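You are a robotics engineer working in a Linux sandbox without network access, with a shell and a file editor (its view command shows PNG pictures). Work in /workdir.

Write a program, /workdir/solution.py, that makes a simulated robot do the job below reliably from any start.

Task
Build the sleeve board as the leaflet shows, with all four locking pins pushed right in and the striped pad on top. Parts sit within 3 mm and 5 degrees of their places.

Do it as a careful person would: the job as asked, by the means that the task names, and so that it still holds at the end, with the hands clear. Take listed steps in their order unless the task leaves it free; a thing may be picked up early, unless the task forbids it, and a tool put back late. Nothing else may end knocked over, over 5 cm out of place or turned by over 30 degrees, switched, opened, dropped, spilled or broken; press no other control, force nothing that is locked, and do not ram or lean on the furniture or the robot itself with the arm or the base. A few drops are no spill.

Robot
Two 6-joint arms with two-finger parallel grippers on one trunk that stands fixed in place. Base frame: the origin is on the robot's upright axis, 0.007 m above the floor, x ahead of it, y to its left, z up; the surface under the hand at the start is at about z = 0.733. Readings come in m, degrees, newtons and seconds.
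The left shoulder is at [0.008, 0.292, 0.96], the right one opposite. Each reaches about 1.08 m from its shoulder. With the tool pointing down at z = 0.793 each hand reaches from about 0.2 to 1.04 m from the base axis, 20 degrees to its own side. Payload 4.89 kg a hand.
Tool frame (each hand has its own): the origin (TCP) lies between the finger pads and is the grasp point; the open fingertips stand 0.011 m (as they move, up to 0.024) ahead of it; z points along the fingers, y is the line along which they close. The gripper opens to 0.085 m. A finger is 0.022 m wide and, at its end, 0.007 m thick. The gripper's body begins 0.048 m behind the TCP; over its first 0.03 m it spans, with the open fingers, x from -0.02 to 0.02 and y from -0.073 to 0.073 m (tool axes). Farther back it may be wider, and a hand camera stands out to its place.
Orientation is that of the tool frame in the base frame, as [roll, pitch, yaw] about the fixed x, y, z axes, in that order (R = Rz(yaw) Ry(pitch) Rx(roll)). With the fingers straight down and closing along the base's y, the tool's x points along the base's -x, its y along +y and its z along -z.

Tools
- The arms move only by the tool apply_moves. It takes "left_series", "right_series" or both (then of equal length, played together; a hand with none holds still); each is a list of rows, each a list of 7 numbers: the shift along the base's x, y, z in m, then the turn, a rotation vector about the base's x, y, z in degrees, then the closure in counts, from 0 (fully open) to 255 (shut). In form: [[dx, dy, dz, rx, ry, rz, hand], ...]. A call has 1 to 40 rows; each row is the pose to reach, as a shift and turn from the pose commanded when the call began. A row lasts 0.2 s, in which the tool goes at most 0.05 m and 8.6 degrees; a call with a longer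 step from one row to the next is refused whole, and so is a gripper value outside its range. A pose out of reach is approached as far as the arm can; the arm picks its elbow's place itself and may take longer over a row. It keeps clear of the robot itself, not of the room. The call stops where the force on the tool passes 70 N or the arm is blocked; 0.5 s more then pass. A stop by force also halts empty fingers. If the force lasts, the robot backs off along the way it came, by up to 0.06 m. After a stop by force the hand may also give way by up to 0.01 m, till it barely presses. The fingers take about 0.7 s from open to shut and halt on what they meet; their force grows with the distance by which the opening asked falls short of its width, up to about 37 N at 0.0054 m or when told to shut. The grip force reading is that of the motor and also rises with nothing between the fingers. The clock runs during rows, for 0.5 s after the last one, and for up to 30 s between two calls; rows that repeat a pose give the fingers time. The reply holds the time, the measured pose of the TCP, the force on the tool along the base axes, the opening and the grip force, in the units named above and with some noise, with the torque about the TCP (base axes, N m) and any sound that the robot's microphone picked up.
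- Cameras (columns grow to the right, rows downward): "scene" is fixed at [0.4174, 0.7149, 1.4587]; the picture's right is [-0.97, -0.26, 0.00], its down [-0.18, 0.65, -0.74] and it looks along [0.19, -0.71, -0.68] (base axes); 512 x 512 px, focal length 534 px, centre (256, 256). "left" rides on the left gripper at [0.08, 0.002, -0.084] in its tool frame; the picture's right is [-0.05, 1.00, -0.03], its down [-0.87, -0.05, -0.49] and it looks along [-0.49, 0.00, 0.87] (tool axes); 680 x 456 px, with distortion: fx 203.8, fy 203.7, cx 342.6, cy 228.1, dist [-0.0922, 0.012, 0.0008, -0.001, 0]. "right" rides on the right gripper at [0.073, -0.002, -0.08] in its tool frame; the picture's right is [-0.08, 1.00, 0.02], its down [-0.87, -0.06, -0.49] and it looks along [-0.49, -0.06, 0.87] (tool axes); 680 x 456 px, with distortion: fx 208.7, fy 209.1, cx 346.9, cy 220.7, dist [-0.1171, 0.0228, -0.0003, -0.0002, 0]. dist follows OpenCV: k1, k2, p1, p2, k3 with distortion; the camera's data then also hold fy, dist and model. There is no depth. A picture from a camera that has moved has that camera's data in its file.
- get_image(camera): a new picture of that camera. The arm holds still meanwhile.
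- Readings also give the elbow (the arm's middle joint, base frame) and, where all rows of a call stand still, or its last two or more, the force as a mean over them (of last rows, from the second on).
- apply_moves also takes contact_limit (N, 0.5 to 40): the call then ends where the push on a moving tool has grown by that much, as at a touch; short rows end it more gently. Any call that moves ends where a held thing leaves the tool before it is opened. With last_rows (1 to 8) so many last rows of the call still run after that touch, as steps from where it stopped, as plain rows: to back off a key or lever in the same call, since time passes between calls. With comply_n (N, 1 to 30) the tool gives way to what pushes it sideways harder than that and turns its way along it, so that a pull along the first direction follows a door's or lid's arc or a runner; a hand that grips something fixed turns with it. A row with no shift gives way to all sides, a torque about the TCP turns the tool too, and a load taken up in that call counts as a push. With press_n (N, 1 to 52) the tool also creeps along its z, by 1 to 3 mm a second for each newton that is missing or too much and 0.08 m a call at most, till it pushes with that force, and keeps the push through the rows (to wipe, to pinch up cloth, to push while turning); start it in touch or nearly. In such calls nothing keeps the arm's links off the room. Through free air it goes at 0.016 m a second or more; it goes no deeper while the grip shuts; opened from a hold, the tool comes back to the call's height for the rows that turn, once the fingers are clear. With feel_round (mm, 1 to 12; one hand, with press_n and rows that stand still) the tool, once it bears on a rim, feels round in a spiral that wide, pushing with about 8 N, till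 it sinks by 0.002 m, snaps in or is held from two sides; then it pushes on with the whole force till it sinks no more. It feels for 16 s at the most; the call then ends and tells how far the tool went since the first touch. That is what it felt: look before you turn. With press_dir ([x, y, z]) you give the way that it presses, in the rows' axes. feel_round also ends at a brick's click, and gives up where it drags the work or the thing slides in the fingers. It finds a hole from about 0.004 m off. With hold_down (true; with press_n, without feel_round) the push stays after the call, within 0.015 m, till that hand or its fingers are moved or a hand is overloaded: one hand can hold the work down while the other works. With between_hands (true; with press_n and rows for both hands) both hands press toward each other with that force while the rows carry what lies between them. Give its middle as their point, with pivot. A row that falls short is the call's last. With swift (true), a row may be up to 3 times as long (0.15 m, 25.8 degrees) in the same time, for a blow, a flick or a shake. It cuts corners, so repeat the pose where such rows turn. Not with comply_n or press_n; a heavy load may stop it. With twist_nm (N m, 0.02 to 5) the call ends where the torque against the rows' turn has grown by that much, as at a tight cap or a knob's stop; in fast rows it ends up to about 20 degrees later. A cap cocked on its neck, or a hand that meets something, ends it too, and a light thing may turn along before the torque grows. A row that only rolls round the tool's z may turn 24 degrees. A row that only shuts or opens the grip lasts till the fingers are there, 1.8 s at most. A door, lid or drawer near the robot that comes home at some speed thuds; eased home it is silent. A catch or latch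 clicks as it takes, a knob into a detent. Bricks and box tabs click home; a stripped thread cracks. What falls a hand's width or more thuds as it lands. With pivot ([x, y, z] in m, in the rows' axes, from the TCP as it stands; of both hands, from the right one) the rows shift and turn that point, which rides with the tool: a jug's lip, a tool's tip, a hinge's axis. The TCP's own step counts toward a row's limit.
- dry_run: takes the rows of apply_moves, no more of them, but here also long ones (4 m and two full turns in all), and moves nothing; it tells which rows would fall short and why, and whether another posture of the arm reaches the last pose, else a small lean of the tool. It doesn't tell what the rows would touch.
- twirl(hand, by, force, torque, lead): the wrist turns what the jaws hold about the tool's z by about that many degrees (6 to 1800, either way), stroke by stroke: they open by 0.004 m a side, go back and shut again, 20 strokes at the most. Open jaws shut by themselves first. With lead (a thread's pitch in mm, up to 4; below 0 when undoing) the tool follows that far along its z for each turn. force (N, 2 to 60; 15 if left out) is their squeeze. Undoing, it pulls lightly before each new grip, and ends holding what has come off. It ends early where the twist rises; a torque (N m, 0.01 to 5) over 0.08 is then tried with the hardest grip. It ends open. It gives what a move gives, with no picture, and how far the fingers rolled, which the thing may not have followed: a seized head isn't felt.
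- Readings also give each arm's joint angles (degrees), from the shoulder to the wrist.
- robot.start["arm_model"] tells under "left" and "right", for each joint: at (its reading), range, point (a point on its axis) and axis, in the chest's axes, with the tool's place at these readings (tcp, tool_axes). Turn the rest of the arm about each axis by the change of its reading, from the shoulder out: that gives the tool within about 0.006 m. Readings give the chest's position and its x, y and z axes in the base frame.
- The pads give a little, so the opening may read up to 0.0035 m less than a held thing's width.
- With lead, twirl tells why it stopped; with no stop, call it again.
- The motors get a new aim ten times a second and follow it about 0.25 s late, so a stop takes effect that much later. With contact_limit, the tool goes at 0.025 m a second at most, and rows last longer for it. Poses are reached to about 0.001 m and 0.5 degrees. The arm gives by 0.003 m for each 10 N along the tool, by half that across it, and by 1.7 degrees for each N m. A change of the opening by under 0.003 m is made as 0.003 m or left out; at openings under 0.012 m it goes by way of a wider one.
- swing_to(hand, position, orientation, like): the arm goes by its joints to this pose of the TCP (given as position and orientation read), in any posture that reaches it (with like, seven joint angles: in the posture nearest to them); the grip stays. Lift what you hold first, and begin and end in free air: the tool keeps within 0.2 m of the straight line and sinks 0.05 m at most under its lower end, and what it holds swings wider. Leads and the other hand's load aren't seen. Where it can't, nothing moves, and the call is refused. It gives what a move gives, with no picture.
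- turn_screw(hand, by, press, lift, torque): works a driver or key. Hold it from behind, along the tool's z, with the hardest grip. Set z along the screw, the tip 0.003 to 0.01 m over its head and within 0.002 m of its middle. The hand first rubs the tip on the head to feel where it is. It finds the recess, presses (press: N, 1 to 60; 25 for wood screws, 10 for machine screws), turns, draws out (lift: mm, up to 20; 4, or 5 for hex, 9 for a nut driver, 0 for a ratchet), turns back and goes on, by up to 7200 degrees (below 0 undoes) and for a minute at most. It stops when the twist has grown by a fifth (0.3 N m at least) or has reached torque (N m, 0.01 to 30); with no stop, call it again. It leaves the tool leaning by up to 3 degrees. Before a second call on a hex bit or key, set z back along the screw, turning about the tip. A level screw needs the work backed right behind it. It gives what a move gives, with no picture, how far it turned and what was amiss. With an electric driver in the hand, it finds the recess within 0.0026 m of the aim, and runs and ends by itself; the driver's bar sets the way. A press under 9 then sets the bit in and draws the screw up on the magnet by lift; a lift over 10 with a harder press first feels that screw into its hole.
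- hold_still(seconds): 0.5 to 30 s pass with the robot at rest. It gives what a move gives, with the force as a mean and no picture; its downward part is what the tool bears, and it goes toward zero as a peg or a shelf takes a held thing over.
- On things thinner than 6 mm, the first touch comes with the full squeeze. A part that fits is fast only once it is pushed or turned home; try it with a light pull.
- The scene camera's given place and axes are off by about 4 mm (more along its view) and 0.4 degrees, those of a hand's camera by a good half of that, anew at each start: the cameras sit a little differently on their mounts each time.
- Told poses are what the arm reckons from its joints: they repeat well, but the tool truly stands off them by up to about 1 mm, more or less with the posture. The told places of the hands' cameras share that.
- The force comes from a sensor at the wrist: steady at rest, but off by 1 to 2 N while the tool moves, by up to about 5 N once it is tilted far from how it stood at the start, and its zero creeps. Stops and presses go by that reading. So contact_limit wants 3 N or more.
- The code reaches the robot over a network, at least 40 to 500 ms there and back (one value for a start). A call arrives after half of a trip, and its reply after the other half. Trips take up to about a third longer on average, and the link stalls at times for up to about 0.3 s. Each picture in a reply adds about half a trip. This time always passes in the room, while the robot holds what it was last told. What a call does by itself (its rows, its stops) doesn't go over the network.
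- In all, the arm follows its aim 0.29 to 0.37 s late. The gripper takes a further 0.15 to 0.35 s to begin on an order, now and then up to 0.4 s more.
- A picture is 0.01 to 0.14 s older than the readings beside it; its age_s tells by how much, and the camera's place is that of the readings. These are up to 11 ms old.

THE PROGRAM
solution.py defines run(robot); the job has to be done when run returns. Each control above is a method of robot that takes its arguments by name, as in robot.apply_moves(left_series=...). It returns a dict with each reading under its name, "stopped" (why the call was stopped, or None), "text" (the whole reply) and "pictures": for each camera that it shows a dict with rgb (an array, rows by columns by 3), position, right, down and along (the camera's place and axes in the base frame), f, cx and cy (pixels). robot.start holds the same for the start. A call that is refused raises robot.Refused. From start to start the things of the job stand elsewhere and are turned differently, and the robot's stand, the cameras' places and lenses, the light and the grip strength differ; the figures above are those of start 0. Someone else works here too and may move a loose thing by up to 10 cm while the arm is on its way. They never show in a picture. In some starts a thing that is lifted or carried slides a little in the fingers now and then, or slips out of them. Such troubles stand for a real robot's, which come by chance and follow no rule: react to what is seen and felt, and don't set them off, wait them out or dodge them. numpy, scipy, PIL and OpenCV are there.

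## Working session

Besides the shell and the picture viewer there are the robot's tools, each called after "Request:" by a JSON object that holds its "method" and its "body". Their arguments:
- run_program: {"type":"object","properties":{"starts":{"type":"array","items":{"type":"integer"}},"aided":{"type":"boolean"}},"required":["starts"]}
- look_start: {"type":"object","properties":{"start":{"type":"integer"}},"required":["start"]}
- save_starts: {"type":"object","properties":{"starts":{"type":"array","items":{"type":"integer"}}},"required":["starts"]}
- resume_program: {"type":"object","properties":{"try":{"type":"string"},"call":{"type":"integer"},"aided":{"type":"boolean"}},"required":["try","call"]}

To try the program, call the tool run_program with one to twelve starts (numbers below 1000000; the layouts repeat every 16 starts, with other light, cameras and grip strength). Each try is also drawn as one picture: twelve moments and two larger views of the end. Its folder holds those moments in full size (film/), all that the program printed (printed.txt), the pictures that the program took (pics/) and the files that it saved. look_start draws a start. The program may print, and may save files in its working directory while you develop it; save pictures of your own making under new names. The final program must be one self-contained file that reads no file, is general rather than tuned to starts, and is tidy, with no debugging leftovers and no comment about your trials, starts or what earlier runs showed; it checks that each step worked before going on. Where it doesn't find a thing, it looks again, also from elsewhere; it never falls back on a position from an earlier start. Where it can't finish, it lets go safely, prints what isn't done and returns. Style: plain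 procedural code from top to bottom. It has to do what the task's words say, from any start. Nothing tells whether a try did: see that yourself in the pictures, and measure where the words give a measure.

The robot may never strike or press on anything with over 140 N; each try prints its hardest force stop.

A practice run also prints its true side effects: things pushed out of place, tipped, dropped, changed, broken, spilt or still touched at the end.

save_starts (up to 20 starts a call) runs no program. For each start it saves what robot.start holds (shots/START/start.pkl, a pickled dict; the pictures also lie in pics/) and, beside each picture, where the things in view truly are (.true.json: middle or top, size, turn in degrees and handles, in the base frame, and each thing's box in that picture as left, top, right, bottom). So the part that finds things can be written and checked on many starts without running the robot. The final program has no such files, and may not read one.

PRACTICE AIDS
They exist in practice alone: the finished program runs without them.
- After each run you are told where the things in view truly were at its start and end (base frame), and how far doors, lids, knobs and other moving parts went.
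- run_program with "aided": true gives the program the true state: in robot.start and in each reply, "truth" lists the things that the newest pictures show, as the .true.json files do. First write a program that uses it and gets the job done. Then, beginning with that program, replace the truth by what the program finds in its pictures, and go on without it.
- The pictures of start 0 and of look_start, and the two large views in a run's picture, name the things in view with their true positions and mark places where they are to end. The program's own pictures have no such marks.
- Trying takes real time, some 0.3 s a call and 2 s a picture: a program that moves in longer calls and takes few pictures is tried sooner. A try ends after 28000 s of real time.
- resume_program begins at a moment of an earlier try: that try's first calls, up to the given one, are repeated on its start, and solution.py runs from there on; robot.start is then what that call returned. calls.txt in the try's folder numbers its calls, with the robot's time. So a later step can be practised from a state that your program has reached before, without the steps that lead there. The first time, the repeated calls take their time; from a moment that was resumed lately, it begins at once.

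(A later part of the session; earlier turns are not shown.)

```bash
cd /workdir; cat src/50_find.py
```

```text
# ---------------------------------------------------------------- finding things

AREA = np.array([[0.18, -0.85], [1.25, 0.85]])
MAP_CELL = 0.005
COLOUR = dict(pad="stripes", pin="red")
ON_ITS_SIDE = turn(X, 90)
LIES = dict(base=[np.eye(3)], arm=[np.eye(3)], pad=[np.eye(3)], holder=[np.eye(3)], rest=[np.eye(3)],
            post=[np.eye(3), ON_ITS_SIDE, turn(Y, 90)],
            knee=[turn(Y, 13.7), turn(Y, -5), ON_ITS_SIDE, turn(Y, -90), turn(Y, 90)],
            pin=[turn(Y, 95.4)], dowel=[np.eye(3), turn(Y, 90)])


def grid(cell, z):
    xs, ys = (np.arange(low, high, cell) for low, high in AREA.T)
    return np.stack(np.meshgrid(xs, ys, [z], indexing="ij"), -1)[:, :, 0]


def to_map(points):
    return (np.asarray(points)[..., 1::-1] - AREA[0, ::-1]) / MAP_CELL


def silhouette(job, view, thing, pieces=slice(None)):
    T = inverse(camera_pose(job, view)) @ thing["T"]
    return outline_mask(view, [place(T, piece * job["scale"])
                               for piece in SHAPES[thing["kind"]]["pieces"][pieces]]) > 0


def unexplained(job, view):
    """The pixels that show neither the fingers nor a thing that is already found."""
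    covered = np.zeros(view["free"].shape, np.uint8)
    for thing in job["things"].values():
        covered |= silhouette(job, view, thing)
    return (view["free"] > 0) & (cv2.dilate(covered, np.ones((3, 3), np.uint8)) == 0)


def votes(job, views, masks, colour, points):
    """The share of the views that show this colour at each point, and how well it is seen."""
    agreed, seen = np.zeros((2,) + points.shape[:-1], np.float32)
    for view, mask in zip(views, masks):
        distance = np.linalg.norm(points - view["told"][:3, 3], axis=-1)
        near = distance < 0.65
        pixels, shown = project(job, view, points[near])
        weight = shown * pixel_values(mask, pixels) * (0.4 / np.maximum(distance[near], 0.2)) ** 2
        seen[near] += weight
        agreed[near] += weight * pixel_values(view["colours"][colour], pixels)
    return agreed / (seen + 0.1), seen


def distance_to(job, thing, points):
    """A lower bound of each point's distance from the thing; below 0 inside it."""
    local = place(inverse(thing["T"]), points) / job["scale"]
    shape = SHAPES[thing["kind"]]
    distance = np.maximum(shape["corners"].min(0) - local, local - shape["corners"].max(0)).max(-1)
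    near = distance < 0.05
    distance[near] = np.min([(local[near] @ solid[:, :3].T + solid[:, 3]).max(-1)
                             for solid in shape["solids"]], 0)
    return distance * job["scale"]


def corners_of(job, thing):
    return place(thing["T"], SHAPES[thing["kind"]]["corners"] * job["scale"])


def middle_of(job, name):
    corners = corners_of(job, job["things"][name])
    return (corners.min(0) + corners.max(0)) / 2


def lose(job, name):
    """Forgets a part's pose, but for the spot near which to look for it."""
    job["lost"][name] = middle_of(job, name)
    del job["things"][name]


def work(job):
    """The parts that are put together so far, the uppermost wooden board first."""
    return sorted(job["built"], key=lambda name: name != "arm")


def beds(job, kind, cells, on_things):
    """Where a thing may lie: (height over the table, its turn, the cells of that surface)."""
    found = [(0.003 * (kind == "base"), lie, on_map(job["bare" if kind == "dowel" else "top"], cells))
             for lie in LIES[kind]]
    for thing in job["things"].values():
        top = corners_of(job, thing)[:, 2].max()
        if thing["kind"] == "rest" and kind == "pin":
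            over = distance_to(job, thing, cells + Z * (job["table"] + 0.002)) < 0.01
            found = [(level, lie, area & ~over) for level, lie, area in found]
            found.append((REST_LEDGE * job["scale"], turn(Y, 90), over))
        elif on_things and thing["kind"] not in ("pin", "dowel"):
            over = distance_to(job, thing, cells + Z * (top - 0.005)) < 0.3 * SHAPES[kind]["radius"]
            found += [(top - job["table"], lie, over) for lie in LIES[kind]]
    return found


def guesses(job, views, kind, on_things=False):
    """Rough poses at which blobs of the right colour and cross-section lie."""
    shape, colour = SHAPES[kind], COLOUR.get(kind, "wood")
    body = (shape["pieces"][0] if kind == "pin" else shape["corners"]) * job["scale"]
    cell = 0.004 if np.ptp(body, axis=0).max() > 0.05 else 0.002
    masks = [view["free"] > 0 if kind == "pin" else unexplained(job, view) for view in views]
    found = []
    for level, lie, area in beds(job, kind, grid(cell, 0), on_things):
        low, high = (body @ lie.T).min(0), (body @ lie.T).max(0)
        lying = frame(np.r_[-(low + high)[:2] / 2, job["table"] + level - low[2]], lie)
        tall = high[2] - low[2]
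        heights = job["table"] + level + tall * np.array([0.35, 0.75] if tall > 0.05 else [0.7])
        half = int(np.linalg.norm((high - low)[:2]) / 2 / cell) + 5
        steps = np.arange(-half, half + 1) * cell
        layers = []
        for z in heights:
            spots = box(steps, steps, (z,)).reshape(len(steps), len(steps), 3)
            gap = distance_to(job, dict(kind=kind, T=lying), spots)
            if cell < 0.004:
                gap = np.linalg.norm(spots[..., :2], axis=2) - (high - low)[:2].mean() / 2
            inner, outer = gap < 0, (gap > cell) & (gap < 3.5 * cell)
            layers.append((votes(job, views, masks, colour, grid(cell, z))[0] ** 2,
                           (inner / inner.sum() - outer / outer.sum()).astype(np.float32)))
        yaws = np.arange(0, 360, 360 if cell < 0.004 else 3 if half > 30 else 8)
        best, best_yaw = np.zeros((2,) + layers[0][0].shape, np.float32)
        for yaw in yaws:
            spin = cv2.getRotationMatrix2D((half, half), float(yaw), 1)
            score = sum(cv2.filter2D(layer, -1, cv2.warpAffine(pattern, spin, pattern.shape))
                        for layer, pattern in layers) / len(layers)
            best_yaw[score > best] = yaw
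            best = np.maximum(best, score)
        best *= area
        peaks = np.argwhere((best == ndimage.maximum_filter(best, 9)) & (best > 0.15))
        for i, j in sorted(peaks, key=lambda at: -best[tuple(at)])[:6]:
            spot = np.r_[AREA[0] + cell * np.array([i, j]), 0]
            found.append((best[i, j], frame(spot, turn(Z, best_yaw[i, j])), lying))
    found.sort(key=lambda guess: -guess[0])
    return [guess for guess in found[:14] if guess[0] > 0.6 * found[0][0]]


def edge_scores(job, views, kind, poses, blur=0.7):
    """For each pose, roughly how well the shape's edges match those in the views."""
    shape, poses = SHAPES[kind], np.array(poses)
    some = slice(None, None, 1 + shape["sharp"].sum() // 200)
    local = shape["points"][some] * job["scale"]
    axes = poses[:, :3, :3].transpose(0, 2, 1)
    points, along = local @ axes + poses[:, None, :3, 3], shape["along"][some] @ axes
    total, count = np.zeros((2, len(poses)))
    for view in views:
        eyes = (axes @ (camera_pose(job, view)[:3, 3] - poses[:, :3, 3])[..., None])[..., 0]
        front1, front2 = (eyes @ shape[n][some].T > (local * shape[n][some]).sum(1) for n in ("n1", "n2"))
        facing = np.nonzero((front1 != front2) | (front1 & shape["sharp"][some]))
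        pixels, shown = project(job, view, points[facing])
        u, v = unit(project(job, view, points[facing] + 1e-4 * along[facing])[0] - pixels).T
        edges = view["pad_edges" if kind == "pad" else "edges"][blur]
        match = (pixel_values(edges, pixels) * np.c_[v * v - u * u, -2 * u * v]).sum(1)
        total += np.bincount(facing[0], match * shown, len(poses))
        count += np.bincount(facing[0], shown, len(poses))
    return total / np.maximum(count, 0.8 * np.median(count) + 1)


def search(job, views, group, tries=120):
    """Brings a group near the best match of its first thing, from farther off than a fit can."""
    thing, pivot = job["things"][group["names"][0]], group["pivot"]
    chance = np.random.default_rng(0)
    kept = np.zeros((1, 6))
    for width, blur in ((1.0, 3), (0.4, 3), (0.2, 1.5), (0.08, 1.5), (0.04, 0.7)):
        steps = kept[chance.integers(len(kept), size=tries)]
        steps = np.r_[kept, steps + width * group["spread"] * chance.normal(size=steps.shape)]
        changes = np.tile(np.eye(4), (len(steps), 1, 1))
        changes[:, :3, 3], changes[:, :3, :3] = steps[:, :3], Rotation.from_rotvec(steps[:, 3:]).as_matrix()
        changes = pivot @ changes @ inverse(pivot)
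        order = np.argsort(-edge_scores(job, views, thing["kind"], changes @ thing["T"], blur))
        kept = steps[order[:tries // 20]]
    move_things(job, group["names"], changes[order[0]])


def likeness(job, views, *names, coloured_share=0.7):
    """How well edges and colours in the views agree with the poses of these things, from 0 to 1."""
    edged, coloured = [], []
    for view, name in itertools.product(views, names):
        thing = job["things"][name]
        shiny = thing["kind"] == "pin"
        points, along = visible_edges(job, view, name)
        if len(points):
            offsets, contrast = edge_offsets(view, *edge_normals(job, view, points, along), 3)
            edged += list((abs(offsets) < 1 + shiny) & (contrast > 7))
            shown = silhouette(job, view, thing, slice(1 if shiny else None)) & (view["free"] > 0)
            coloured += list(view["colours"][COLOUR.get(thing["kind"], "wood")][shown][::3])
    return sum(edged) / max(len(edged), 10) * min(1.0, (sum(coloured) + 1) / (coloured_share * len(coloured) + 1))


def sharpness(job, views, name):
    """How strong and how near the views' edges are along those of a thing, from 0 to 1."""
    marks = []
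    for view in views:
        points, along = visible_edges(job, view, name)
        if len(points):
            offsets, contrast = edge_offsets(view, *edge_normals(job, view, points, along), 1.5)
            marks += list(np.exp(-offsets ** 2 / 3) * np.clip((contrast - 1.5 * view["grain"]) / 8, 0, 1))
    return sum(marks) / max(len(marks), 22)


def coverage(job, views, thing):
    """How nearly a thing's silhouette and the blob of its colour round it are the same, from 0 to 1."""
    both = either = 0
    for view in views:
        inner, blob = silhouette(job, view, thing), view["colours"][COLOUR.get(thing["kind"], "wood")]
        near = ndimage.maximum_filter(inner, 15) & (view["free"] > 0)
        both, either = both + (inner & blob)[near].sum(), either + (inner | blob)[near].sum()
    return both / max(either, 1)


def refit(job, views, group):
    """Fits a group to the views, with a search if need be; leaves it as it was if they don't show it."""
    thing = job["things"][group["names"][0]]
    before, tried = thing["T"], []
    for wide in (False, True):
        if wide:
            search(job, views, group)
        fit(job, views, [dict(group, pivot=thing["T"] @ inverse(before) @ group["pivot"])])
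        tried.append((likeness(job, views, *group["names"], coloured_share=0.3) - 0.05 * wide, thing["T"]))
        move_things(job, group["names"], before @ inverse(thing["T"]))
        if tried[-1][0] > 0.85:
            break
    quality, T = max(tried, key=lambda result: result[0])
    say('   refit', group['names'][0], len(views), [round(t[0], 2) for t in tried], diff(before, T))  # DEV
    if quality > 0.55:
        move_things(job, group["names"], T @ inverse(before))
    return quality > 0.55


def fit_pad_ends(job, views):
    """Shifts the pad along its length to where its ends match best, since a stripe can pass for an end."""
    pad = job["things"]["pad"]
    start, tried = pad["T"], []
    for shift in np.arange(-0.012, 0.013, 0.003):
        pad["T"] = start @ frame(shift * X)
        fit(job, views, [freedom(["pad"], pad["T"], (0.002, 0.0005, 0.002), 0.5)], (4, 3, 2, 2))
        tried.append((sharpness(job, views, "pad") - abs(shift), pad["T"]))
    pad["T"] = max(tried, key=lambda result: result[0])[1]


def refit_held(job, views, hand):
    """Fits the part in a hand, where it may have slid or swivelled; tells whether the views show it."""
    name, tool = job["load"][hand][0], tool_pose(job, hand)
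    thing, pads = job["things"][name], tool @ frame((0, 0, 0.012))
    expected, tried = thing["T"], []
    sliding, twisting = ((0.004, 0.0003, 0.004), (0.4, 7, 0.4)), ((0.01, 0.001, 0.005), (4, 15, 7))
    slips = [(0, frame(), sliding), (0.03, frame(), sliding), (0.1, frame(), twisting)]
    if name in PINS:
        slips += [(0.04, frame(R=turn(Y, swivel)), sliding) for swivel in (-16, 16)]
    elif name in ("post", "knee"):
        slips += [(0.06, frame((0, 0, sag)), sliding) for sag in (0.012, 0.022)]
    for doubt, slip, play_room in slips:
        thing["T"] = pads @ slip @ inverse(pads) @ expected
        if doubt:
            search(job, views, freedom([name], pads, *play_room))
        fit(job, views, [freedom([name], thing["T"] @ inverse(expected) @ pads, *play_room)],
            (4, 3, 2, 2) if doubt else (6, 4, 3, 2, 2))
        if likeness(job, views, name, coloured_share=0) > 0.55:
            tried.append((sharpness(job, views, name) - doubt * (1 + 2 * (name in DOWELS)), thing["T"]))
    thing["T"] = max(tried, key=lambda result: result[0], default=(0, expected))[1]
    if tried and name == "pad":
        fit_pad_ends(job, views)
    say('   held', name, len(views), np.array([t[0] for t in tried]) * 100, diff(expected, thing["T"]))  # DEV
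    return bool(tried)


def views_of(job, views, thing, count=4):
    """The nearest views that show a thing; a small one mustn't be hidden behind others in them."""
    small = thing["kind"] in ("pin", "dowel")
    points = place(thing["T"], SHAPES[thing["kind"]]["pieces"][0] * job["scale"] * small)
    others = [other for other in job["things"].values() if small and other is not thing and other["kind"] != "rest"]
    showing = []
    for view in views:
        eye, shown = view["told"][:3, 3], project(job, view, points)[1]
        for other in others:
            shown &= ~hidden_by(job, other, eye, points)
        if shown.mean() > 0.7:
            showing.append((np.linalg.norm(eye - points[0]), view))
    return [view for _, view in sorted(showing, key=lambda option: option[0])[:count]]


def overlaps(job, thing):
    """Whether a thing at this pose would lie inside another one."""
    shape = SHAPES[thing["kind"]]
    core = place(thing["T"], [shape["pieces"][0].mean(0) * job["scale"]])
    edges = place(thing["T"], shape["points"] * job["scale"])
    return any(distance_to(job, other, core)[0] < 0
               or (name in job["built"] and distance_to(job, other, edges).min() < -0.004)
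               for name, other in job["things"].items() if other is not thing)


def merges(job, views, thing):
    """Whether the wood's colour goes on past a thing's outline, so that it is but the corner of something else."""
    beyond = []
    for view in views:
        inner, outer = (ndimage.maximum_filter(silhouette(job, view, thing), size) for size in (7, 13))
        beyond += list(view["colours"]["wood"][outer & ~inner & unexplained(job, view)])
    return sum(beyond) > 0.2 * len(beyond)


def let_lean(job, views, name):
    """Tilts a part against the things next to it, where that suits the views better than lying level."""
    thing = job["things"][name]
    shape, level = SHAPES[thing["kind"]], thing["T"]
    size = np.ptp(shape["corners"], axis=0)
    tilts = np.minimum(np.degrees(0.035 / np.sqrt(size @ size - size ** 2)), 15)
    pivot = frame(shape["pieces"][0].mean(0) * job["scale"])
    tried = [(sharpness(job, views, name) + 0.07, level)]
    for rise in (0, 0.01, 0.025) if room_for_thing(job, name, level) < 0.01 else ():
        thing["T"] = shifted(level, rise * Z)
        search(job, views, freedom([name], thing["T"] @ pivot, 0.003 + 0.02 * size.max(), tilts), 400)
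        fit(job, views, [freedom([name], thing["T"] @ pivot, 0.005, 5)], (4, 3, 2, 2))
        room = min(room_for_thing(job, name, thing["T"]), corners_of(job, thing)[:, 2].min() - job["table"])
        if abs(room) < 0.004:
            tried.append((sharpness(job, views, name), thing["T"]))
    thing["T"] = max(tried, key=lambda result: result[0])[1]


def guesses_on_top(job, views, kind):
    """Rough poses on top of the flat things, where a wooden part shows by its edges alone."""
    plain = []
    for view in views:
        known = np.zeros(view["free"].shape, np.uint8)
        for name in job["things"]:
            u, v = np.rint(project(job, view, visible_edges(job, view, name)[0])[0]).astype(int).T
            known[v, u] = 1
        plain.append(dict(view, edges={1.5: view["edges"][1.5] * (cv2.dilate(known, np.ones((7, 7))) == 0)[..., None]}))
    found, chance = [], np.random.default_rng(0)
    for name, lie in itertools.product(sorted(job["things"].keys() & {"base", "arm", "holder", "rest"}), LIES[kind]):
        support = job["things"][name]
        top = corners_of(job, support)[:, 2].max()
        cells = grid(0.002, top - 0.004)
        cells = chance.choice(cells[distance_to(job, support, cells) < 0], 12000) * (1, 1, 0)
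        spots = np.array([frame(cell, turn(Z, chance.uniform(0, 360))) for cell in cells])
        body = SHAPES[kind]["corners"] * job["scale"] @ lie.T
        lying = frame(np.r_[-body.mean(0)[:2], top - body[:, 2].min()], lie)
        scores = np.concatenate([edge_scores(job, views_of(job, plain, support, 7), kind, some @ lying, 1.5)
                                 for some in np.split(spots, 12)])
        for _ in range(3):
            found.append((0.3, spots[scores.argmax()], lying))
            scores[np.linalg.norm(cells - cells[scores.argmax()], axis=1) < 0.012] = 0
    return found


def best_match(job, views, name, guessed, fallen):
    """The thing at the guessed pose that suits the views best once it is fitted; None if none does."""
    kind = name.split()[0]
    long, small = SHAPES[kind]["radius"] > 0.15, kind in ("pin", "dowel")
    best = (-np.inf, None)
    for score, spot, lying in guessed:
        close = views_of(job, views, dict(kind=kind, T=spot @ lying), 3 + fallen)
        if best[0] > 1 + 0.7 * fallen or len(close) < 1 + small:
            continue
        yaws = np.arange(0, 360, {"pin": 3, "dowel": 45, "post": 360}.get(kind, 180))
        poses = [spot @ frame(R=turn(Z, yaw)) @ lying for yaw in yaws]
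        for T in [poses[edge_scores(job, close, kind, poses, 1.5).argmax()]] if small else poses:
            thing = job["things"][name] = dict(kind=kind, T=T)
            search(job, close, freedom([name], spot, (0.002, 0.002, 0) if small else (0.015, 0.008, 0),
                                       (0, 0, 2 if long else 10)))
            fit(job, close, [resting(job, [name])], (4, 3, 2))
            if fallen and kind != "dowel":
                let_lean(job, close, name)
            quality = likeness(job, close, name) + 0.5 * (score - 0.4)
            if quality > 0.6 and not overlaps(job, thing) and not (kind == "dowel" and merges(job, close, thing)):
                if fallen:
                    quality += sharpness(job, close, name)
                if kind == "pad":
                    quality += 3 * (coverage(job, close, thing) - 0.95)
                best = max(best, (quality, thing), key=lambda option: option[0])
            del job["things"][name]
    return best[1]


def find(job, views, name, fallen=False):
    """Looks for a thing anywhere in the views; enters it in the job's things if it is there.

    A fallen part may also lie on other things or lean on them."""
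    kind = name.split()[0]
    job["things"].pop(name, None)
    thing = best_match(job, views, name, guesses(job, views, kind, fallen and kind != "dowel"), fallen)
    if not thing and fallen and len(views) > 3 and kind in ("post", "knee", "dowel"):
        thing = best_match(job, views, name, guesses_on_top(job, views, kind), fallen)
    if thing:
        job["things"][name] = thing
        if fallen: say('   found', name, len(views), middle_of(job, name) * 1000, thing['T'][2, :3] * 57.3)  # DEV
    return bool(thing)


def behind_front_edge(bare):
    """The cells behind the straight line along which most columns of the map begin."""
    rows, columns = np.indices(bare.shape)
    first = bare & (bare.cumsum(0) == 1) & (rows > 4)
    lines = []
    for slope in np.arange(-0.3, 0.3, 0.01):
        offsets = rows[first] - slope * columns[first]
        support = (abs(offsets[:, None] - offsets) < 1.5).sum(1)
        lines += [(support[i], offsets[i], slope) for i in np.argsort(-support)[:1]]
    _, offset, slope = max(lines, default=(0, 0, 0))
    return rows >= offset + slope * columns


def map_table(job, views):
    """Maps the bare table, its outline, and a bound on the height of what else stands there."""
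    cells = grid(MAP_CELL, job["table"])
    share, _ = votes(job, views, [unexplained(job, view) for view in views], "table", cells)
    bare = (share > 0.3) | job["bare"]
    for thing in job["things"].values():
        bare |= distance_to(job, thing, cells + 0.012 * Z) < 0.015
    bare = ndimage.binary_opening(ndimage.binary_closing(bare, iterations=2), iterations=2)
    patches, _ = ndimage.label(bare)
    job["bare"] = patches == 1 + np.bincount(patches.ravel(), minlength=2)[1:].argmax()
    job["bare"] &= behind_front_edge(job["bare"])
    job["front"] = AREA[0, 0] + MAP_CELL * np.argmax(job["bare"].mean(1) > 0.25)
    job["top"] = covered_by(cells[job["bare"]]) if job["bare"].any() else job["bare"]
    rows = np.arange(len(bare))[:, None]
    last_bare = np.maximum.accumulate(rows * job["bare"])
    job["clutter"] = np.clip(1.4 * (MAP_CELL * (rows - last_bare) - 0.008), 0, 0.28) * (last_bare > 0)


def on_map(layer, points):
    return pixel_values(layer, to_map(points))


def covered_by(points):
    """The cells of the map that lie between these points."""
    outline = cv2.convexHull(np.rint(to_map(points)).astype(np.int32))
    return cv2.fillConvexPoly(np.zeros(grid(MAP_CELL, 0).shape[:2], np.uint8), outline, 1) > 0


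def find_base(job, views):
    """Finds the table's height, the kit's scale and the base board, which the rest builds on."""
    masks = [view["free"] > 0 for view in views]
    heights = job["table"] + np.arange(-0.03, 0.031, 0.003)
    discord = []
    for z in heights:
        share, seen = votes(job, views, masks, "table", grid(0.006, z + BOARD / 2))
        wood = votes(job, views, masks, "wood", grid(0.006, z + BOARD / 2))[0]
        discord.append((share * wood * seen).sum() / seen.sum())
    job["table"] = heights[np.argmin(discord)]
    map_table(job, views)
    tried = []
    for job["scale"] in np.arange(0.88, 1.13, 0.04):
        tried += [(score, job["scale"]) for score, _, _ in guesses(job, views, "base")]
    job["scale"] = max(tried, default=(0, 1.0))[1]
    for _, spot, lying in guesses(job, views, "base")[:2]:
        before = {key: copy.deepcopy(job[key]) for key in ("scale", "table", "mount")}
        job["things"]["base"] = base = dict(kind="base", T=spot @ lying)
        search(job, views, freedom(["base"], spot, (0.01, 0.005, 0), (0, 0, 2)))
        fit(job, views, [resting(job, ["base"])], (10, 8, 6, 4), calibrate=True)
        poses = [base["T"], base["T"] @ frame(R=turn(Z, 180))]
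        base["T"] = poses[edge_scores(job, views, "base", poses).argmax()]
        fit(job, views, [resting(job, ["base"])], (4, 3, 2), calibrate=True)
        if likeness(job, views, "base") > 0.65:
            return True
        job.update(before, things={})
    return False
```

```bash
cd /workdir; cat src/60_moves.py
```

```text
# ---------------------------------------------------------------- moving

@functools.cache
def hand_points(millimetres):
    """Points all over the hand, its camera and its cable box, at this opening."""
    pieces = hand_pieces(millimetres / 1000) + HAND_EXTRAS
    blend = box(*[np.linspace(0, 1, 4)] * 3)
    weights = np.prod(abs(blend[:, None] - box((0, 1), (0, 1), (0, 1))), axis=2)
    return np.vstack([weights @ piece for piece in pieces])


def link_points(links):
    return (links[:, :1] + np.linspace(0, 1, 6)[:, None] * (links[:, 1:] - links[:, :1])).reshape(-1, 3)


def arm_points(job, hand, T, width):
    """Balls, as middles and radii, that make up an arm with its tool at T."""
    reached = posture(job, hand, T)
    points = place(T, hand_points(round(width * 1000))[::3])
    if not reached:
        return points, np.zeros(len(points))
    return np.vstack([points, link_points(reached[1])]), np.r_[np.zeros(len(points)), LINK_RADII]


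def room_around(job, points, ignore, radii=0.0):
    """The least distance of the points from the table's clutter and from the things."""
    clutter = on_map(job["clutter"], points)
    room = np.where(clutter > 0, 0.6 * (points[:, 2] - job["table"] - clutter) - radii, 1).min()
    room = min(room, (np.maximum(points[:, 0] - TRUNK_FRONT, points[:, 2] - TRUNK_TOP) - radii).min() - 0.005,
               (np.minimum(points - job["bounds"][0], job["bounds"][1] - points)[:, :2].min(1) - radii).min())
    low, high = points.min(0), points.max(0)
    for name, thing in job["things"].items():
        middle = thing["T"][:3, 3]
        near = np.linalg.norm(middle - middle.clip(low, high)) < SHAPES[thing["kind"]]["radius"] + 0.05
        if near and name not in ignore:
            grazing = 0.0022 * (name == "rest")
            room = min(room, (distance_to(job, thing, points) - radii).min() + grazing)
    return room


def room_between_arms(job, hand, T, width, other_T, other_width):
    a, a_radii = arm_points(job, hand, T, width)
    b, b_radii = arm_points(job, other_hand(hand), other_T, other_width)
    return (cdist(a, b) - a_radii[:, None] - b_radii).min()


def room_behind(job, links):
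    """The forearm's room from the space behind and beside the shoulders, where unseen furniture may stand."""
    x, y, z = links[6:].T
    gaps = np.c_[x - job["front"] + UNSEEN_BEHIND, UNSEEN_ASIDE - abs(y), z - job["table"] - UNSEEN_HEIGHT]
    return (np.linalg.norm(gaps.clip(0), axis=1) - LINK_RADII[6:]).min() - 0.012


def room_for_hand(job, hand, T, width, ignore=()):
    """How much room hand and arm have at this pose; -1 if it is out of reach."""
    reached = posture(job, hand, T)
    if not reached:
        return -1
    points, links = place(T, hand_points(round(width * 1000))), link_points(reached[1])
    lowest = min(points[:, 2].min(), (links[:, 2] - LINK_RADII).min() - 0.01)
    room = min(lowest - job["table"], room_behind(job, links))
    if room < -0.003:
        return room
    return min(room, room_around(job, points, ignore), room_around(job, links, ignore, LINK_RADII + 0.005))


def room_for_thing(job, name, T, ignore=()):
    points = place(T, SHAPES[job["things"][name]["kind"]]["points"][::2] * job["scale"])
    return room_around(job, points, (name, *ignore))


def room_for_load(job, name, T):
    """How much room a carried part has, with more needed below it in case it slides down in the fingers."""
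    lowest = corners_of(job, dict(job["things"][name], T=T))[:, 2].min() - job["table"]
    as_held, slid = (min(room_for_thing(job, name, shifted(T, -sag * Z)), lowest - sag) for sag in (0, 0.015))
    return min(as_held, max(slid, 0.3 * as_held))


def leg(start, goal, whole_turns=0, pace=1.0, turn_rate=7.8):
    """Poses from start to goal, two to a row, with a gentle start and end."""
    quaternion = Rotation.from_matrix(goal[:3, :3] @ start[:3, :3].T).as_quat(canonical=True)
    yaw = 2 * np.degrees(np.arctan2(quaternion[2], quaternion[3])) + 360 * whole_turns
    tip = rotvec(turn(Z, -yaw) @ goal[:3, :3] @ start[:3, :3].T)
    way = goal[:3, 3] - start[:3, 3]
    rows = max(np.linalg.norm(way) / 0.046, np.hypot(yaw, np.linalg.norm(tip)) / turn_rate) / pace
    count = 2 * int(np.ceil(rows + 1))
    speeds = np.minimum(np.minimum(np.arange(count), np.arange(count)[::-1]) + 1, 3)
    return [frame(start[:3, 3] + t * way, turn(Z, t * yaw) @ turn(tip, t) @ start[:3, :3])
            for t in np.cumsum(speeds) / speeds.sum()]


def followable(job, hand, poses):
    postures = [posture(job, hand, T) for T in poses]
    return all(postures) and abs(np.diff([joints for joints, _ in postures], axis=0)).max() < 40


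def room_on_way(job, hand, T, width, load=None, alone=False):
    """How much room an arm and its load (name, pose in the hand) have, also from the other arm unless alone."""
    rooms, other = [room_for_hand(job, hand, T, width, load[:1] if load else ())], other_hand(hand)
    other_state = tool_pose(job, other), opening(job, other)
    if load:
        rooms.append(room_for_load(job, load[0], T @ load[1]))
    if not alone:
        rooms.append(room_between_arms(job, hand, T, width, *other_state))
    if load and not alone:
        points, radii = arm_points(job, other, *other_state)
        rooms.append((distance_to(job, dict(job["things"][load[0]], T=T @ load[1]), points) - radii).min() - 0.01)
    return min(rooms)


def arch(job, hand, room, start, goal, widths, speeds):
    """The lowest clear way up from start, across, and down to goal; None if there is none."""
    def raised(T, height, reach, most):
        out = (T[:3, 3] - job["shoulder"][hand]) * (1, 1, 0)
        return shifted(T, Z * max(height - T[2, 3], 0) + np.clip(reach - np.linalg.norm(out), -most, most) * unit(out))

    ends = [(T[:3, 3], room(T, width) - 0.002) for T, width in ((start, widths[0]), (goal, max(widths)))]

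    def clear(poses, i):
        margin = min([0.015] + [free + 0.1 * np.linalg.norm(poses[i][:3, 3] - p) for p, free in ends])
        return room(poses[i], widths[0] if i < 0.6 * len(poses) else max(widths)) > margin

    heights = [0, *(max(start[2, 3], goal[2, 3]) + np.array([0, 0.04, 0.09, 0.15, 0.22]))]
    detours = ((0.5, 0), (0.5, 0.05), (0.5, 0.12), (1, 0.08), (0, 0.08), (0.45, 0.2))
    for detour, height, turns in itertools.product(detours, heights, (0, 1, -1)):
        up, over = raised(start, height, *detour), raised(goal, height, *detour)
        poses = []
        for a, b, whole in ((start, up, 0), (up, over, turns), (over, goal, 0)):
            if a is up or not np.allclose(a, b):
                poses += leg(a, b, whole, *speeds)
        scattered = sorted(range(len(poses)), key=lambda i: 2 * i % 5)
        if followable(job, hand, poses) and all(clear(poses, i) for i in scattered):
            return poses
    return None


def way_out(room, T, width):
    """A pose in the open that can be reached straight from T; T itself if that isn't cramped."""
    def merit(step):
        rooms = np.minimum([room(shifted(T, share * step), width) for share in (0.1, 0.25, 0.5, 0.75, 1)], 0.016)
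        return 3 * rooms.min() + rooms[-1] - 0.01 * np.linalg.norm(step)

    if room(T, width) > 0.015:
        return T
    ways = unit([*box((-1, 0, 1), (-1, 0, 1), (0, 1)), -T[:3, 2]])
    return shifted(T, max([*(0.03 * ways), *(0.11 * ways)], key=merit))


def route(job, hand, start, goal, widths, load=None, alone=False):
    """A clear way to the goal, or to where a straight last step leads to it.

    On the way, the fingers go from the first of the widths to the second."""
    room = functools.partial(room_on_way, job, hand, load=load, alone=alone)
    speeds = (0.7, 4 if load[0] in ("arm", "pad") else 7.8) if load else ()
    poses = room(goal, max(widths)) > 0 and arch(job, hand, room, start, goal, widths, speeds)
    if not poses and room(goal, widths[1]) > -0.001:
        out, back = way_out(room, start, widths[0]), way_out(room, goal, widths[1])
        poses = (out is not start or back is not goal) and arch(job, hand, room, out, back, widths, speeds)
        poses = poses and leg(start, out, pace=0.5) + poses
    return poses


def closure(width):
    return float(np.clip(255 * (1 - width / FULL_OPENING), 0, 255))


def play(job, hand, poses, width=None, **options):
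    """Sends the poses as rows, the last third with the fingers at width; tells why it stopped, if so."""
    closures = np.full(len(poses), float(job["closure"][hand]))
    if width is not None:
        closures[2 * len(poses) // 3:] = closure(width)
    for first in range(0, len(poses), 40):
        aim, batch = job["aim"][hand], poses[first:first + 40]
        rows = [[*(T[:3, 3] - aim[:3, 3]), *rotvec(T[:3, :3] @ aim[:3, :3].T), fingers]
                for T, fingers in zip(batch, closures[first:])]
        job["reading"] = job["robot"].apply_moves(**{hand + "_series": np.array(rows).tolist()}, **options)
        job["closure"][hand] = rows[-1][6]
        stopped, now = job["reading"]["stopped"], tool_pose(job, hand)
        astray = apart(batch[-1], now)[0] > 0.002 and np.linalg.norm(tool_force(job, hand)) < 5
        job["aim"][hand] = now if stopped or astray or "press_n" in options else batch[-1]
        if hand in job["load"]:
            name, in_hand = job["load"][hand]
            job["things"][name]["T"] = now @ in_hand
            if opening(job, hand) < 0.003 or "left the tool" in (stopped or ""):
                del job["load"][hand]
                lose(job, name)
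                raise Setback(f"{name} slipped out of the fingers")
        if stopped:
            break
    return stopped


def set_opening(job, hand, width):
    play(job, hand, [job["aim"][hand]], width)


def go_straight(job, hand, goal, pace=0.5, **options):
    return play(job, hand, leg(job["aim"][hand], goal, pace=pace)[1::2] + [goal], **options)


def go(job, hand, goal, width=None):
    """Moves to the goal by a clear way and sets the fingers to width as it arrives; tells if it got there."""
    widths = opening(job, hand), opening(job, hand) if width is None else width
    poses = route(job, hand, job["aim"][hand], goal, widths, job["load"].get(hand))
    if not poses and hand not in job["load"]:
        home = homes(job, hand, [tool_pose(job, other_hand(hand))])[0][1]
        onward = route(job, hand, home, goal, widths)
        poses = onward and route(job, hand, job["aim"][hand], home, widths)
        poses = poses and poses + onward
    if not poses or play(job, hand, poses[1::2] + poses[-1:], width):
        return False
    if apart(poses[-1], goal)[0] > 0.001:
        go_straight(job, hand, goal, contact_limit=8)
    job["aim"][hand] = between(job["aim"][hand], tool_pose(job, hand), 0.5)
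    return apart(tool_pose(job, hand), goal)[0] < 0.005


def homes(job, hand, other_poses):
    """Poses in which a hand is out of the way, with their room from the other hand's poses; the best first."""
    poses = [frame((x, side_of(hand) * y, job["table"] + z), pointing())
             for x, y, z in ((0.43, 0.42, 0.39), (0.54, 0.46, 0.40), (0.36, 0.46, 0.60), (0.68, 0.46, 0.45))]
    rooms = [min([0.06] + [room_between_arms(job, hand, home, FULL_OPENING, T, FULL_OPENING) for T in other_poses])
             for home in poses]
    return sorted(zip(rooms, poses), key=lambda option: -option[0])


def park(job, hand, other_poses=(), width=None):
    return any((apart(tool_pose(job, hand), home)[0] < 0.03 and width is None) or go(job, hand, home, width)
               for _, home in homes(job, hand, other_poses))


def make_way(job, hand, poses=()):
    """Sends the other arm home, clear of these poses of this hand, which goes first if it is in the way."""
    other, poses = other_hand(hand), [*poses, tool_pose(job, hand)]
    if other not in job["load"] and not park(job, other, poses) and park(job, hand):
        park(job, other, poses)


def go_past(job, hand, goal, width=None):
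    """Like go, but sends the other arm home and sets the fingers beforehand if it has to."""
    other = other_hand(hand)
    if room_between_arms(job, hand, goal, FULL_OPENING, tool_pose(job, other), opening(job, other)) < 0.05:
        make_way(job, hand, [goal])
    if go(job, hand, goal, width):
        return
    make_way(job, hand, [goal])
    set_opening(job, hand, width)
    if not go(job, hand, goal):
        job["hindered"].append(hand)
        raise Setback(f"the {hand} hand found no way")


def push(job, hand, way, limit):
    """Moves slowly along the way till the push has grown by the limit; tells whether it has."""
    shares = np.linspace(0, 1, 2 + int(np.linalg.norm(way) / 0.002))[1:]
    return bool(play(job, hand, [shifted(job["aim"][hand], share * way) for share in shares], contact_limit=limit))


def push_to_stop(job, hand, way, limit):
    """Like push, but where the way ends first, goes on in short steps till the push grows with them."""
    stopped = push(job, hand, way, limit)
    for _ in range(4):
        if not stopped:
            before = tool_force(job, hand)
            stopped = push(job, hand, 0.003 * unit(way), 12) or (before - tool_force(job, hand)) @ unit(way) > 2.5


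def press(job, hand, direction, force, rows, **options):
    play(job, hand, [job["aim"][hand]] * rows, press_n=force, press_dir=unit(direction).tolist(), **options)


def ease_off(job, hand):
    """Backs off till the tool hardly presses."""
    for _ in range(4):
        force = tool_force(job, hand)
        if np.linalg.norm(force) > 6:
            go_straight(job, hand, shifted(job["aim"][hand], force * (0.00015, 0.00015, 0.0004)))
            job["aim"][hand] = tool_pose(job, hand)


def straight_down(job, hand):
    """The direction in which to press so that the arm, as it gives, pushes straight down."""
    return -Z - 0.11 * unit((tool_pose(job, hand)[:3, 3] - job["shoulder"][hand]) * (1, 1, 0))
```

```bash
cd /workdir; cat src/80_handle.py
```

```text
# ---------------------------------------------------------------- gripping

TIGHT = (*DOWELS, "pad")
BRACE_WIDTH = 0.014
BOARD_PINCHES = [((x, 0, BOARD / 2), closing, width) for x in (-0.008, -0.04, 0.025, -0.07, 0.055)
                 for closing, width in ((Y, 2 * arm_half_width(x)), (Z, BOARD))]
TENON_PINCHES = [((0, 0, 0.053), X, 0.040), ((0, 0, 0.057), X, 0.040)]
# Where the fingers can pinch each kind of part: the point, the closing direction and the width.
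PINCHES = dict(
    post=[((0, 0, 0.01), Y, 0.032), ((0, 0, 0.01), X, 0.056), ((0, 0, 0.03), Y, 0.032),
          ((0, 0, 0.03), X, 0.056), *TENON_PINCHES],
    knee=[((0.008, 0, 0.03), Y, 0.032), ((-0.01, 0, 0), Y, 0.032), ((0.05, 0, 0.03), Y, 0.032),
          ((0.004, 0, 0), X, 0.064), *TENON_PINCHES],
    arm=BOARD_PINCHES, pad=BOARD_PINCHES,
    pin=[((0, 0, 0.009), Y, 0.016), ((0, 0, 0.04), Y, 0.006)],
    dowel=[((0, 0, 0.006), Y, 0.012), ((0, 0, 0), Z, 0.026)])


def grip_at(point, inward, closing, beyond, width):
    """The tool pose, pointing inward, whose fingertips reach so far beyond a point."""
    z, y = unit(inward), unit(closing)
    return frame(np.asarray(point) + z * (beyond - fingertip(width)), np.c_[np.cross(y, z), y, z])


def grips(job, name):
    """Ways to hold a part for putting it in: (cost, tool pose in the part's frame, width)."""
    kind, s = job["things"][name]["kind"], job["scale"]
    found = []
    for lean, flip in itertools.product(range(-50, 51, 5), (1, -1)):
        inward, corner = turn(Y, lean) @ -Z, 0.011 * abs(np.sin(np.radians(lean)))
        cost = abs(lean)
        if kind in ("post", "knee"):
            width = 0.032 * s
            T = grip_at((0.008 * (kind == "knee"), 0, SHOULDER * s - 0.012), inward, flip * Y, 0.016, width)
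        elif kind in ("arm", "pad"):
            width = 2 * arm_half_width(-0.008) * s
            T = grip_at((-0.008, 0, 0.010 * s), inward, flip * Y, (0.010 * s - 0.003 - corner) / -inward[2], width)
            cost += 8 * (T[0, 0] > 0)
        elif kind == "dowel":
            width = 0.012 * s
            aside = 0.011 * np.sign(lean) * (1 - abs(lean) / 50 + inward[2])
            T = grip_at((aside, 0, corner - 0.0035), inward, flip * Y, 0, width)
        else:
            width, cost = 0.016 * s, abs(lean - 15)
            T = grip_at((0, 0, PIN_HEAD * s - 0.0135), turn(Y, -lean) @ X, flip * Y, 0.006, width)
            if T[2, 0] > 0:
                continue
            found.append((cost + 12, backed_off(T, 0.003), width))
        found.append((cost, T, width))
    return found


def seat(job, name):
    """A part's place in the base board's frame, and the way along which it goes in."""
    kind, s = name.split()[0], job["scale"]
    if kind == "pin":
        x, upper = SLOTS[PINS.index(name) % 2], name in PINS[2:]
        side = arm_half_width(x) if upper else BASE_HALF_WIDTH
        level = ARM_LEVEL + BOARD / 2 if upper else BASE_TOP - BOARD / 2
        spot, R = (x, -side - PIN_HEAD, level), turn(Z, 90) @ turn(Y, 90)
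        return frame(s * np.array(spot), R), Y * s * (PIN_LENGTH - PIN_HEAD)
    if kind == "dowel":
        spot, depth = (DOWEL_HOLES[DOWELS.index(name)], 0, ARM_LEVEL + BOARD), DOWEL_HALF
    elif kind in ("post", "knee"):
        spot, depth = (SLOTS[kind == "knee"], 0, (BASE_TOP + ARM_LEVEL) / 2), BOARD
    else:
        spot, depth = (0, 0, ARM_LEVEL + BOARD * (kind == "pad")), DOWEL_HALF if kind == "pad" else BOARD
    return frame(s * np.array(spot)), -Z * s * depth


def goal_of(job, name):
    base = job["things"]["base"]["T"]
    T, way = seat(job, name)
    return base @ T, base[:3, :3] @ way


@functools.cache
def spins(name):
    """Turns that leave a part the same, those about its own z first."""
    kind = name.split()[0]
    about_z = range(0, 360, {"post": 180, "dowel": 30, "pin": 15}.get(kind, 360))
    over = (0, 180) if kind in ("post", "knee", "dowel") else (0,)
    return np.array([frame(R=turn(Z, angle) @ turn(X, flip)) for flip in over for angle in about_z])


def backed_off(T, distance):
    return T @ frame((0, 0, -distance))


def strain(job, hand, T):
    """How awkward a pose is for the arm, as a cost; blurred after setbacks so that tries differ."""
    joints, _ = posture(job, hand, T) or (np.zeros(6), None)
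    stretch = max(35 - joints[2], 0) + max(joints[2] - 148, 0) + max(abs(joints[5]) - 150, 0)
    crossing = max(-side_of(hand) * T[1, 3] - 0.12, 0)
    return (0.3 * stretch + 0.02 * abs(joints[5]) + 0.3 * angle_between(T[:3, 2], -Z) + 60 * crossing
            + 25 * abs(T[2, 1]) + 10 * job["hindered"].count(hand) + 5 * job["setbacks"] * job["chance"].random())


def can_take(job, hand, name, T, width, cramped=True):
    """The openings, round the part and over it, with which a hand can take it at T; None if it can't."""
    def fits(T, width, room=0.001):
        return room_for_hand(job, hand, T, width, [name]) > room

    if T[2, 2] < -0.3 and fits(T, width) and fits(shifted(T, 0.035 * Z), width):
        for more in [(0.022, 0.04)] + [(0.016, 0.016), (0.008, 0.008)] * (cramped and name in job["lost"]):
            round_it, over_it = np.minimum(np.add(width, more), FULL_OPENING)
            if fits(T, round_it) and fits(backed_off(T, 0.02), round_it) and fits(backed_off(T, 0.045), over_it, 0.004):
                return round_it, over_it
    return None


def can_get_to(job, hand, name, grip, width):
    """Whether a hand has a way to this grip on the part, from where it is or from its home."""
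    if hand in job["load"]:
        return True
    T = job["things"][name]["T"] @ grip
    widths = [can_take(job, hand, name, T, width)[1]] * 2
    return any(route(job, hand, start, backed_off(T, 0.045), widths, alone=True)
               for start in (homes(job, hand, [])[0][1], job["aim"][hand]))


def on_work(job, x, z):
    """A point over the base board's middle line, from its place in a kit of scale 1."""
    return place(job["things"]["base"]["T"], np.array([x, 0, z]) * job["scale"])


def bearing_poses(job, hand, spots, other_poses=()):
    """Poses that set the shut fingertips on one of these spots (cost, point), the best first."""
    options = []
    for (cost, spot), yaw, lean in itertools.product(spots, range(0, 360, 15), range(-45, 46, 15)):
        R = pointing(yaw, lean)
        T = frame(spot - R @ (0.011 * np.sign(lean), 0, fingertip(0)), R)
        if posture(job, hand, T):
            options.append((cost + strain(job, hand, T) + 0.05 * apart(T, tool_pose(job, hand))[1], T))
    tight = []
    for _, T in sorted(options, key=lambda option: option[0]):
        room = min([1] + [room_between_arms(job, hand, T, 0, pose, 0.03) for pose in other_poses])
        if room > 0.013 and room_for_hand(job, hand, shifted(T, 0.025 * Z), 0) > 0.01:
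            if room > 0.02:
                yield T
            elif job["load"]:
                tight.append(T)
    yield from tight


def holding_poses(job, hand, pin, other_poses):
    """Poses that hold the work down over this pin or nearer to the board's middle, so that it can't swivel."""
    top, line = ARM_LEVEL + BOARD, SLOTS[PINS.index(pin) % 2]
    spots = [(SLOTS[0], top), (SLOTS[1], top), (-0.01, top if "arm" in job["built"] else ARM_LEVEL)]
    spots = [(200 * (x - line), on_work(job, x, z)) for x, z in spots if x >= line]
    return bearing_poses(job, hand, spots, other_poses)


def bracing_poses(job, hand, pin, other_poses):
    """Poses that set the fingertips against the work's far side, in line with this pin; the best first."""
    base, s = job["things"]["base"]["T"], job["scale"]
    x, y, z = seat(job, pin)[0][:3, 3]
    spots = [(0, -y - PIN_HEAD * s, z)]
    if pin in PINS[:2]:
        spots += [(1500 * up, 0.016 * s, BASE_TOP * s + up) for up in (0.011, 0.018, 0.025)]
    options = []
    for (cost, y, z), lean, aside, flip in itertools.product(spots, (0, 10, 20), range(-45, 46, 15), (1, -1)):
        R = turn(Y, aside) @ turn(X, -lean)
        T = base @ grip_at((x, y, z) + R @ (0, 0.011, 0), R @ -Z, flip * R @ X, 0, BRACE_WIDTH)
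        if posture(job, hand, T):
            options.append((cost + strain(job, hand, T), T))
    return (T for _, T in sorted(options, key=lambda option: option[0])
            if all(room_between_arms(job, hand, T, BRACE_WIDTH, pose, 0.03) > 0.02 for pose in other_poses)
            and room_for_hand(job, hand, shifted(T, 0.003 * base[:3, 1]), BRACE_WIDTH) > 0.002)


def able_hands(job):
    return [hand for hand in HANDS if job["hindered"].count(hand) < 2] or HANDS


def ways_in(job, name):
    """The hands and grips that can put the part in: (cost, hand, grip, width, tool poses before and at its place)."""
    goal, way = goal_of(job, name)
    found = []
    for (cost, grip, width), hand in itertools.product(sorted(grips(job, name), key=lambda g: g[0]), able_hands(job)):
        for put in [goal @ spin @ grip for spin in spins(name)][::1 + 2 * (name in DOWELS)]:
            hover, put = shifted(put, -way - 0.02 * unit(way)), shifted(put, -0.5 * way * (name in DOWELS))
            if put[2, 2] < -0.3 and all(room_for_hand(job, hand, T, width + 0.008, [name]) > 0.0008
                                        for T in (put, hover, between(put, hover, 0.5), backed_off(put, 0.045))):
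                found.append((cost + strain(job, hand, hover), hand, grip, width, (hover, put)))
    return sorted(found, key=lambda option: option[0])


def plan_mount(job, name, ways):
    """The easiest of these ways in by which the part can be taken as it lies."""
    lying, goal = job["things"][name]["T"], goal_of(job, name)[0]
    options = [(cost + strain(job, hand, T), hand, T, width, poses)
               for cost, hand, grip, width, poses in ways
               for T in lying @ spins(name) @ grip if T[2, 2] < -0.3 and posture(job, hand, T)]
    options.sort(key=lambda option: option[0])
    takes = (option for cramped in (False, True)[:1 + (name in job["lost"])] for option in options
             if can_take(job, option[1], name, *option[2:4], cramped))
    for _, hand, T, width, (hover, put) in itertools.islice(takes, 25):
        plan = dict(hand=hand, grip=inverse(lying) @ T, width=width, spin=inverse(goal) @ put @ inverse(T) @ lying)
        held_down = name not in PINS or any(True for _ in holding_poses(job, other_hand(hand), name, (hover, put)))
        if held_down and can_carry(job, name, plan, hover) and can_get_to(job, hand, name, plan["grip"], width):
            return plan
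    return None


def can_carry(job, name, plan, goal):
    """Whether there is a way to the goal for hand and part, and a place for the other hand meanwhile."""
    hand, start = plan["hand"], job["things"][name]["T"] @ plan["grip"]
    start = start if hand in job["load"] else shifted(start, 0.03 * Z)
    return (homes(job, other_hand(hand), [start, backed_off(start, 0.03), goal])[0][0] > 0.02
            and route(job, hand, start, goal, [plan["width"]] * 2, (name, inverse(plan["grip"])), alone=True))


def pinches(job, name):
    """All ways in which a hand can pick the part up as it lies: (cost, hand, grip, width)."""
    thing, s, found = job["things"][name], job["scale"], []
    weight_at = np.mean([piece.mean(0) for piece in SHAPES[thing["kind"]]["pieces"]], 0)
    angles = range(0, 360, 15)
    for (point, closing, width), angle, spin in itertools.product(PINCHES[thing["kind"]], angles, spins(name)):
        inward, up = turn(closing, angle) @ np.roll(closing, 1), (thing["T"] @ spin)[2, :3]
        if up @ inward > -0.45 or (width < 0.02 and abs(up @ closing) > 0.27):
            continue
        toward_up = np.sign(up @ np.cross(closing, inward)) * np.cross(closing, inward)
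        for (beyond, aside), flip in itertools.product(((0.012, 0), (0.006, 0), (0.002, 0), (0.002, 0.007)), (1, -1)):
            grip = spin @ grip_at(np.multiply(point, s) + aside * toward_up, inward, flip * closing, beyond, width * s)
            fingers = place(thing["T"] @ grip, hand_points(round(1000 * width * s) + 4))
            if distance_to(job, thing, fingers).min() > 0.0008:
                cost = 300 * np.linalg.norm(point - weight_at) + 1000 * (aside - beyond)
                for hand in able_hands(job):
                    openings = can_take(job, hand, name, thing["T"] @ grip, width * s)
                    if openings:
                        cramped = openings[1] < min(width * s + 0.02, FULL_OPENING)
                        found.append((cost + 12 * cramped, hand, grip, width * s))
    return found


def free_places(job, name, lie, above):
    """Poses in which the part would lie free on bare table, out of the pins' way, each with a cost."""
    thing, cells = job["things"][name], grid(MAP_CELL, job["table"] + 0.012)
    x, y, _ = place(inverse(job["things"]["base"]["T"]), cells).transpose(2, 0, 1)
    free = job["bare"] & job["workplace"] & ((abs(x + 0.1) > 0.12) | (abs(y + 0.09) > 0.12))
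    for other in job["things"].values():
        free &= (other is thing) | (distance_to(job, other, cells) > 0.005)
    room = MAP_CELL * ndimage.distance_transform_edt(free)
    spots = cells[::4, ::4][free[::4, ::4]] * (1, 1, 0)
    found = []
    for yaw in range(0, 360, 15):
        R = turn(Z, yaw) @ lie
        corners = corners_of(job, dict(thing, T=frame(R=R)))
        lying = frame(np.r_[-corners.mean(0)[:2], job["table"] + above - corners[:, 2].min()], R)
        outline = place(lying, SHAPES[thing["kind"]]["points"][::7] * job["scale"])
        margins = on_map(room, spots[:, None] + outline).min(1)
        costs = (30 * np.linalg.norm((spots - middle_of(job, name))[:, :2], axis=1) - 400 * margins.clip(0, 0.07)
                 + 1000 * (margins < 0.015))
        while len(costs) and costs.min() < 500:
            best = costs.argmin()
            found.append((costs[best], shifted(lying, spots[best])))
            costs[np.linalg.norm(spots - spots[best], axis=1) < 0.09] = 1000
    return found


def moves_to_table(job, name, holds, lie, above=0.0):
    """Plans that bring the part on to or just above a free place in this lie, the easiest first."""
    now, places, options = job["things"][name]["T"], free_places(job, name, lie, above), []
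    for hand in HANDS:
        upright = []
        for cost, _, grip, width in (hold for hold in holds if hold[1] == hand):
            spin = min(spins(name), key=lambda spin: lie[2] @ (spin @ grip)[:3, 2])
            leans = [angle_between(R @ grip[:3, 2], -Z) for R in (now[:3, :3], lie @ spin[:3, :3])]
            low = place(places[0][1] @ spin @ grip, hand_points(round(1000 * width)))[:, 2].min() if places else 0
            if leans[1] < 63 and low > job["table"] + 0.001:
                upright.append((cost + 0.01 * np.square(leans).sum(), grip, width, spin))
        upright.sort(key=lambda option: option[0])
        at_hand = (option for option in upright[:24] if can_get_to(job, hand, name, *option[1:3]))
        for cost, grip, width, spin in itertools.islice(at_hand, 8):
            options += [(cost + more + strain(job, hand, spot @ spin @ grip) + strain(job, hand, now @ grip),
                         dict(hand=hand, grip=grip, width=width, spin=np.eye(4), spot=spot @ spin))
                        for more, spot in places if posture(job, hand, spot @ spin @ grip)]
    plans = (plan for _, plan in sorted(options, key=lambda option: option[0])
             if can_take(job, plan["hand"], name, plan["spot"] @ plan["grip"], plan["width"], cramped=False)
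             and room_for_thing(job, name, plan["spot"]) > 0.015)
    offered = []
    for plan in itertools.islice(plans, 400):
        if all(apart(plan["spot"], T)[0] > 0.05 or apart(plan["spot"], T)[1] > 40 for T in offered):
            offered.append(plan["spot"])
            if can_carry(job, name, plan, shifted(plan["spot"] @ plan["grip"], 0.02 * Z)):
                yield plan


def plan_move(job, name):
    """A plan that lays the part so that it can be put in from there; failing that, a step toward it."""
    thing, holds, ways = job["things"][name], pinches(job, name), ways_in(job, name)
    lies = LIES[thing["kind"]]
    for plan in itertools.islice(moves_to_table(job, name, holds, lies[0]), 30 if ways else 0):
        if plan_mount(dict(job, things={**job["things"], name: dict(thing, T=plan["spot"])}), name, ways):
            return plan
    return next((plan for lie in lies for plan in moves_to_table(job, name, holds, lie)), None)


def blocker(job, name):
    """A loose part that has to make way before this one can be put in, if that is what it takes."""
    spots = np.array([middle_of(job, name), goal_of(job, name)[0][:3, 3]])
    loose = [other for other in ORDER if other in job["things"] and other not in (name, *job["built"])
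             and distance_to(job, job["things"][other], spots).min() < 0.15]
    culprit = None
    while loose:
        cleared = dict(job, things={other: thing for other, thing in job["things"].items() if other not in loose})
        if not plan_mount(cleared, name, ways_in(cleared, name)):
            break
        culprit = loose.pop()
    return culprit
```

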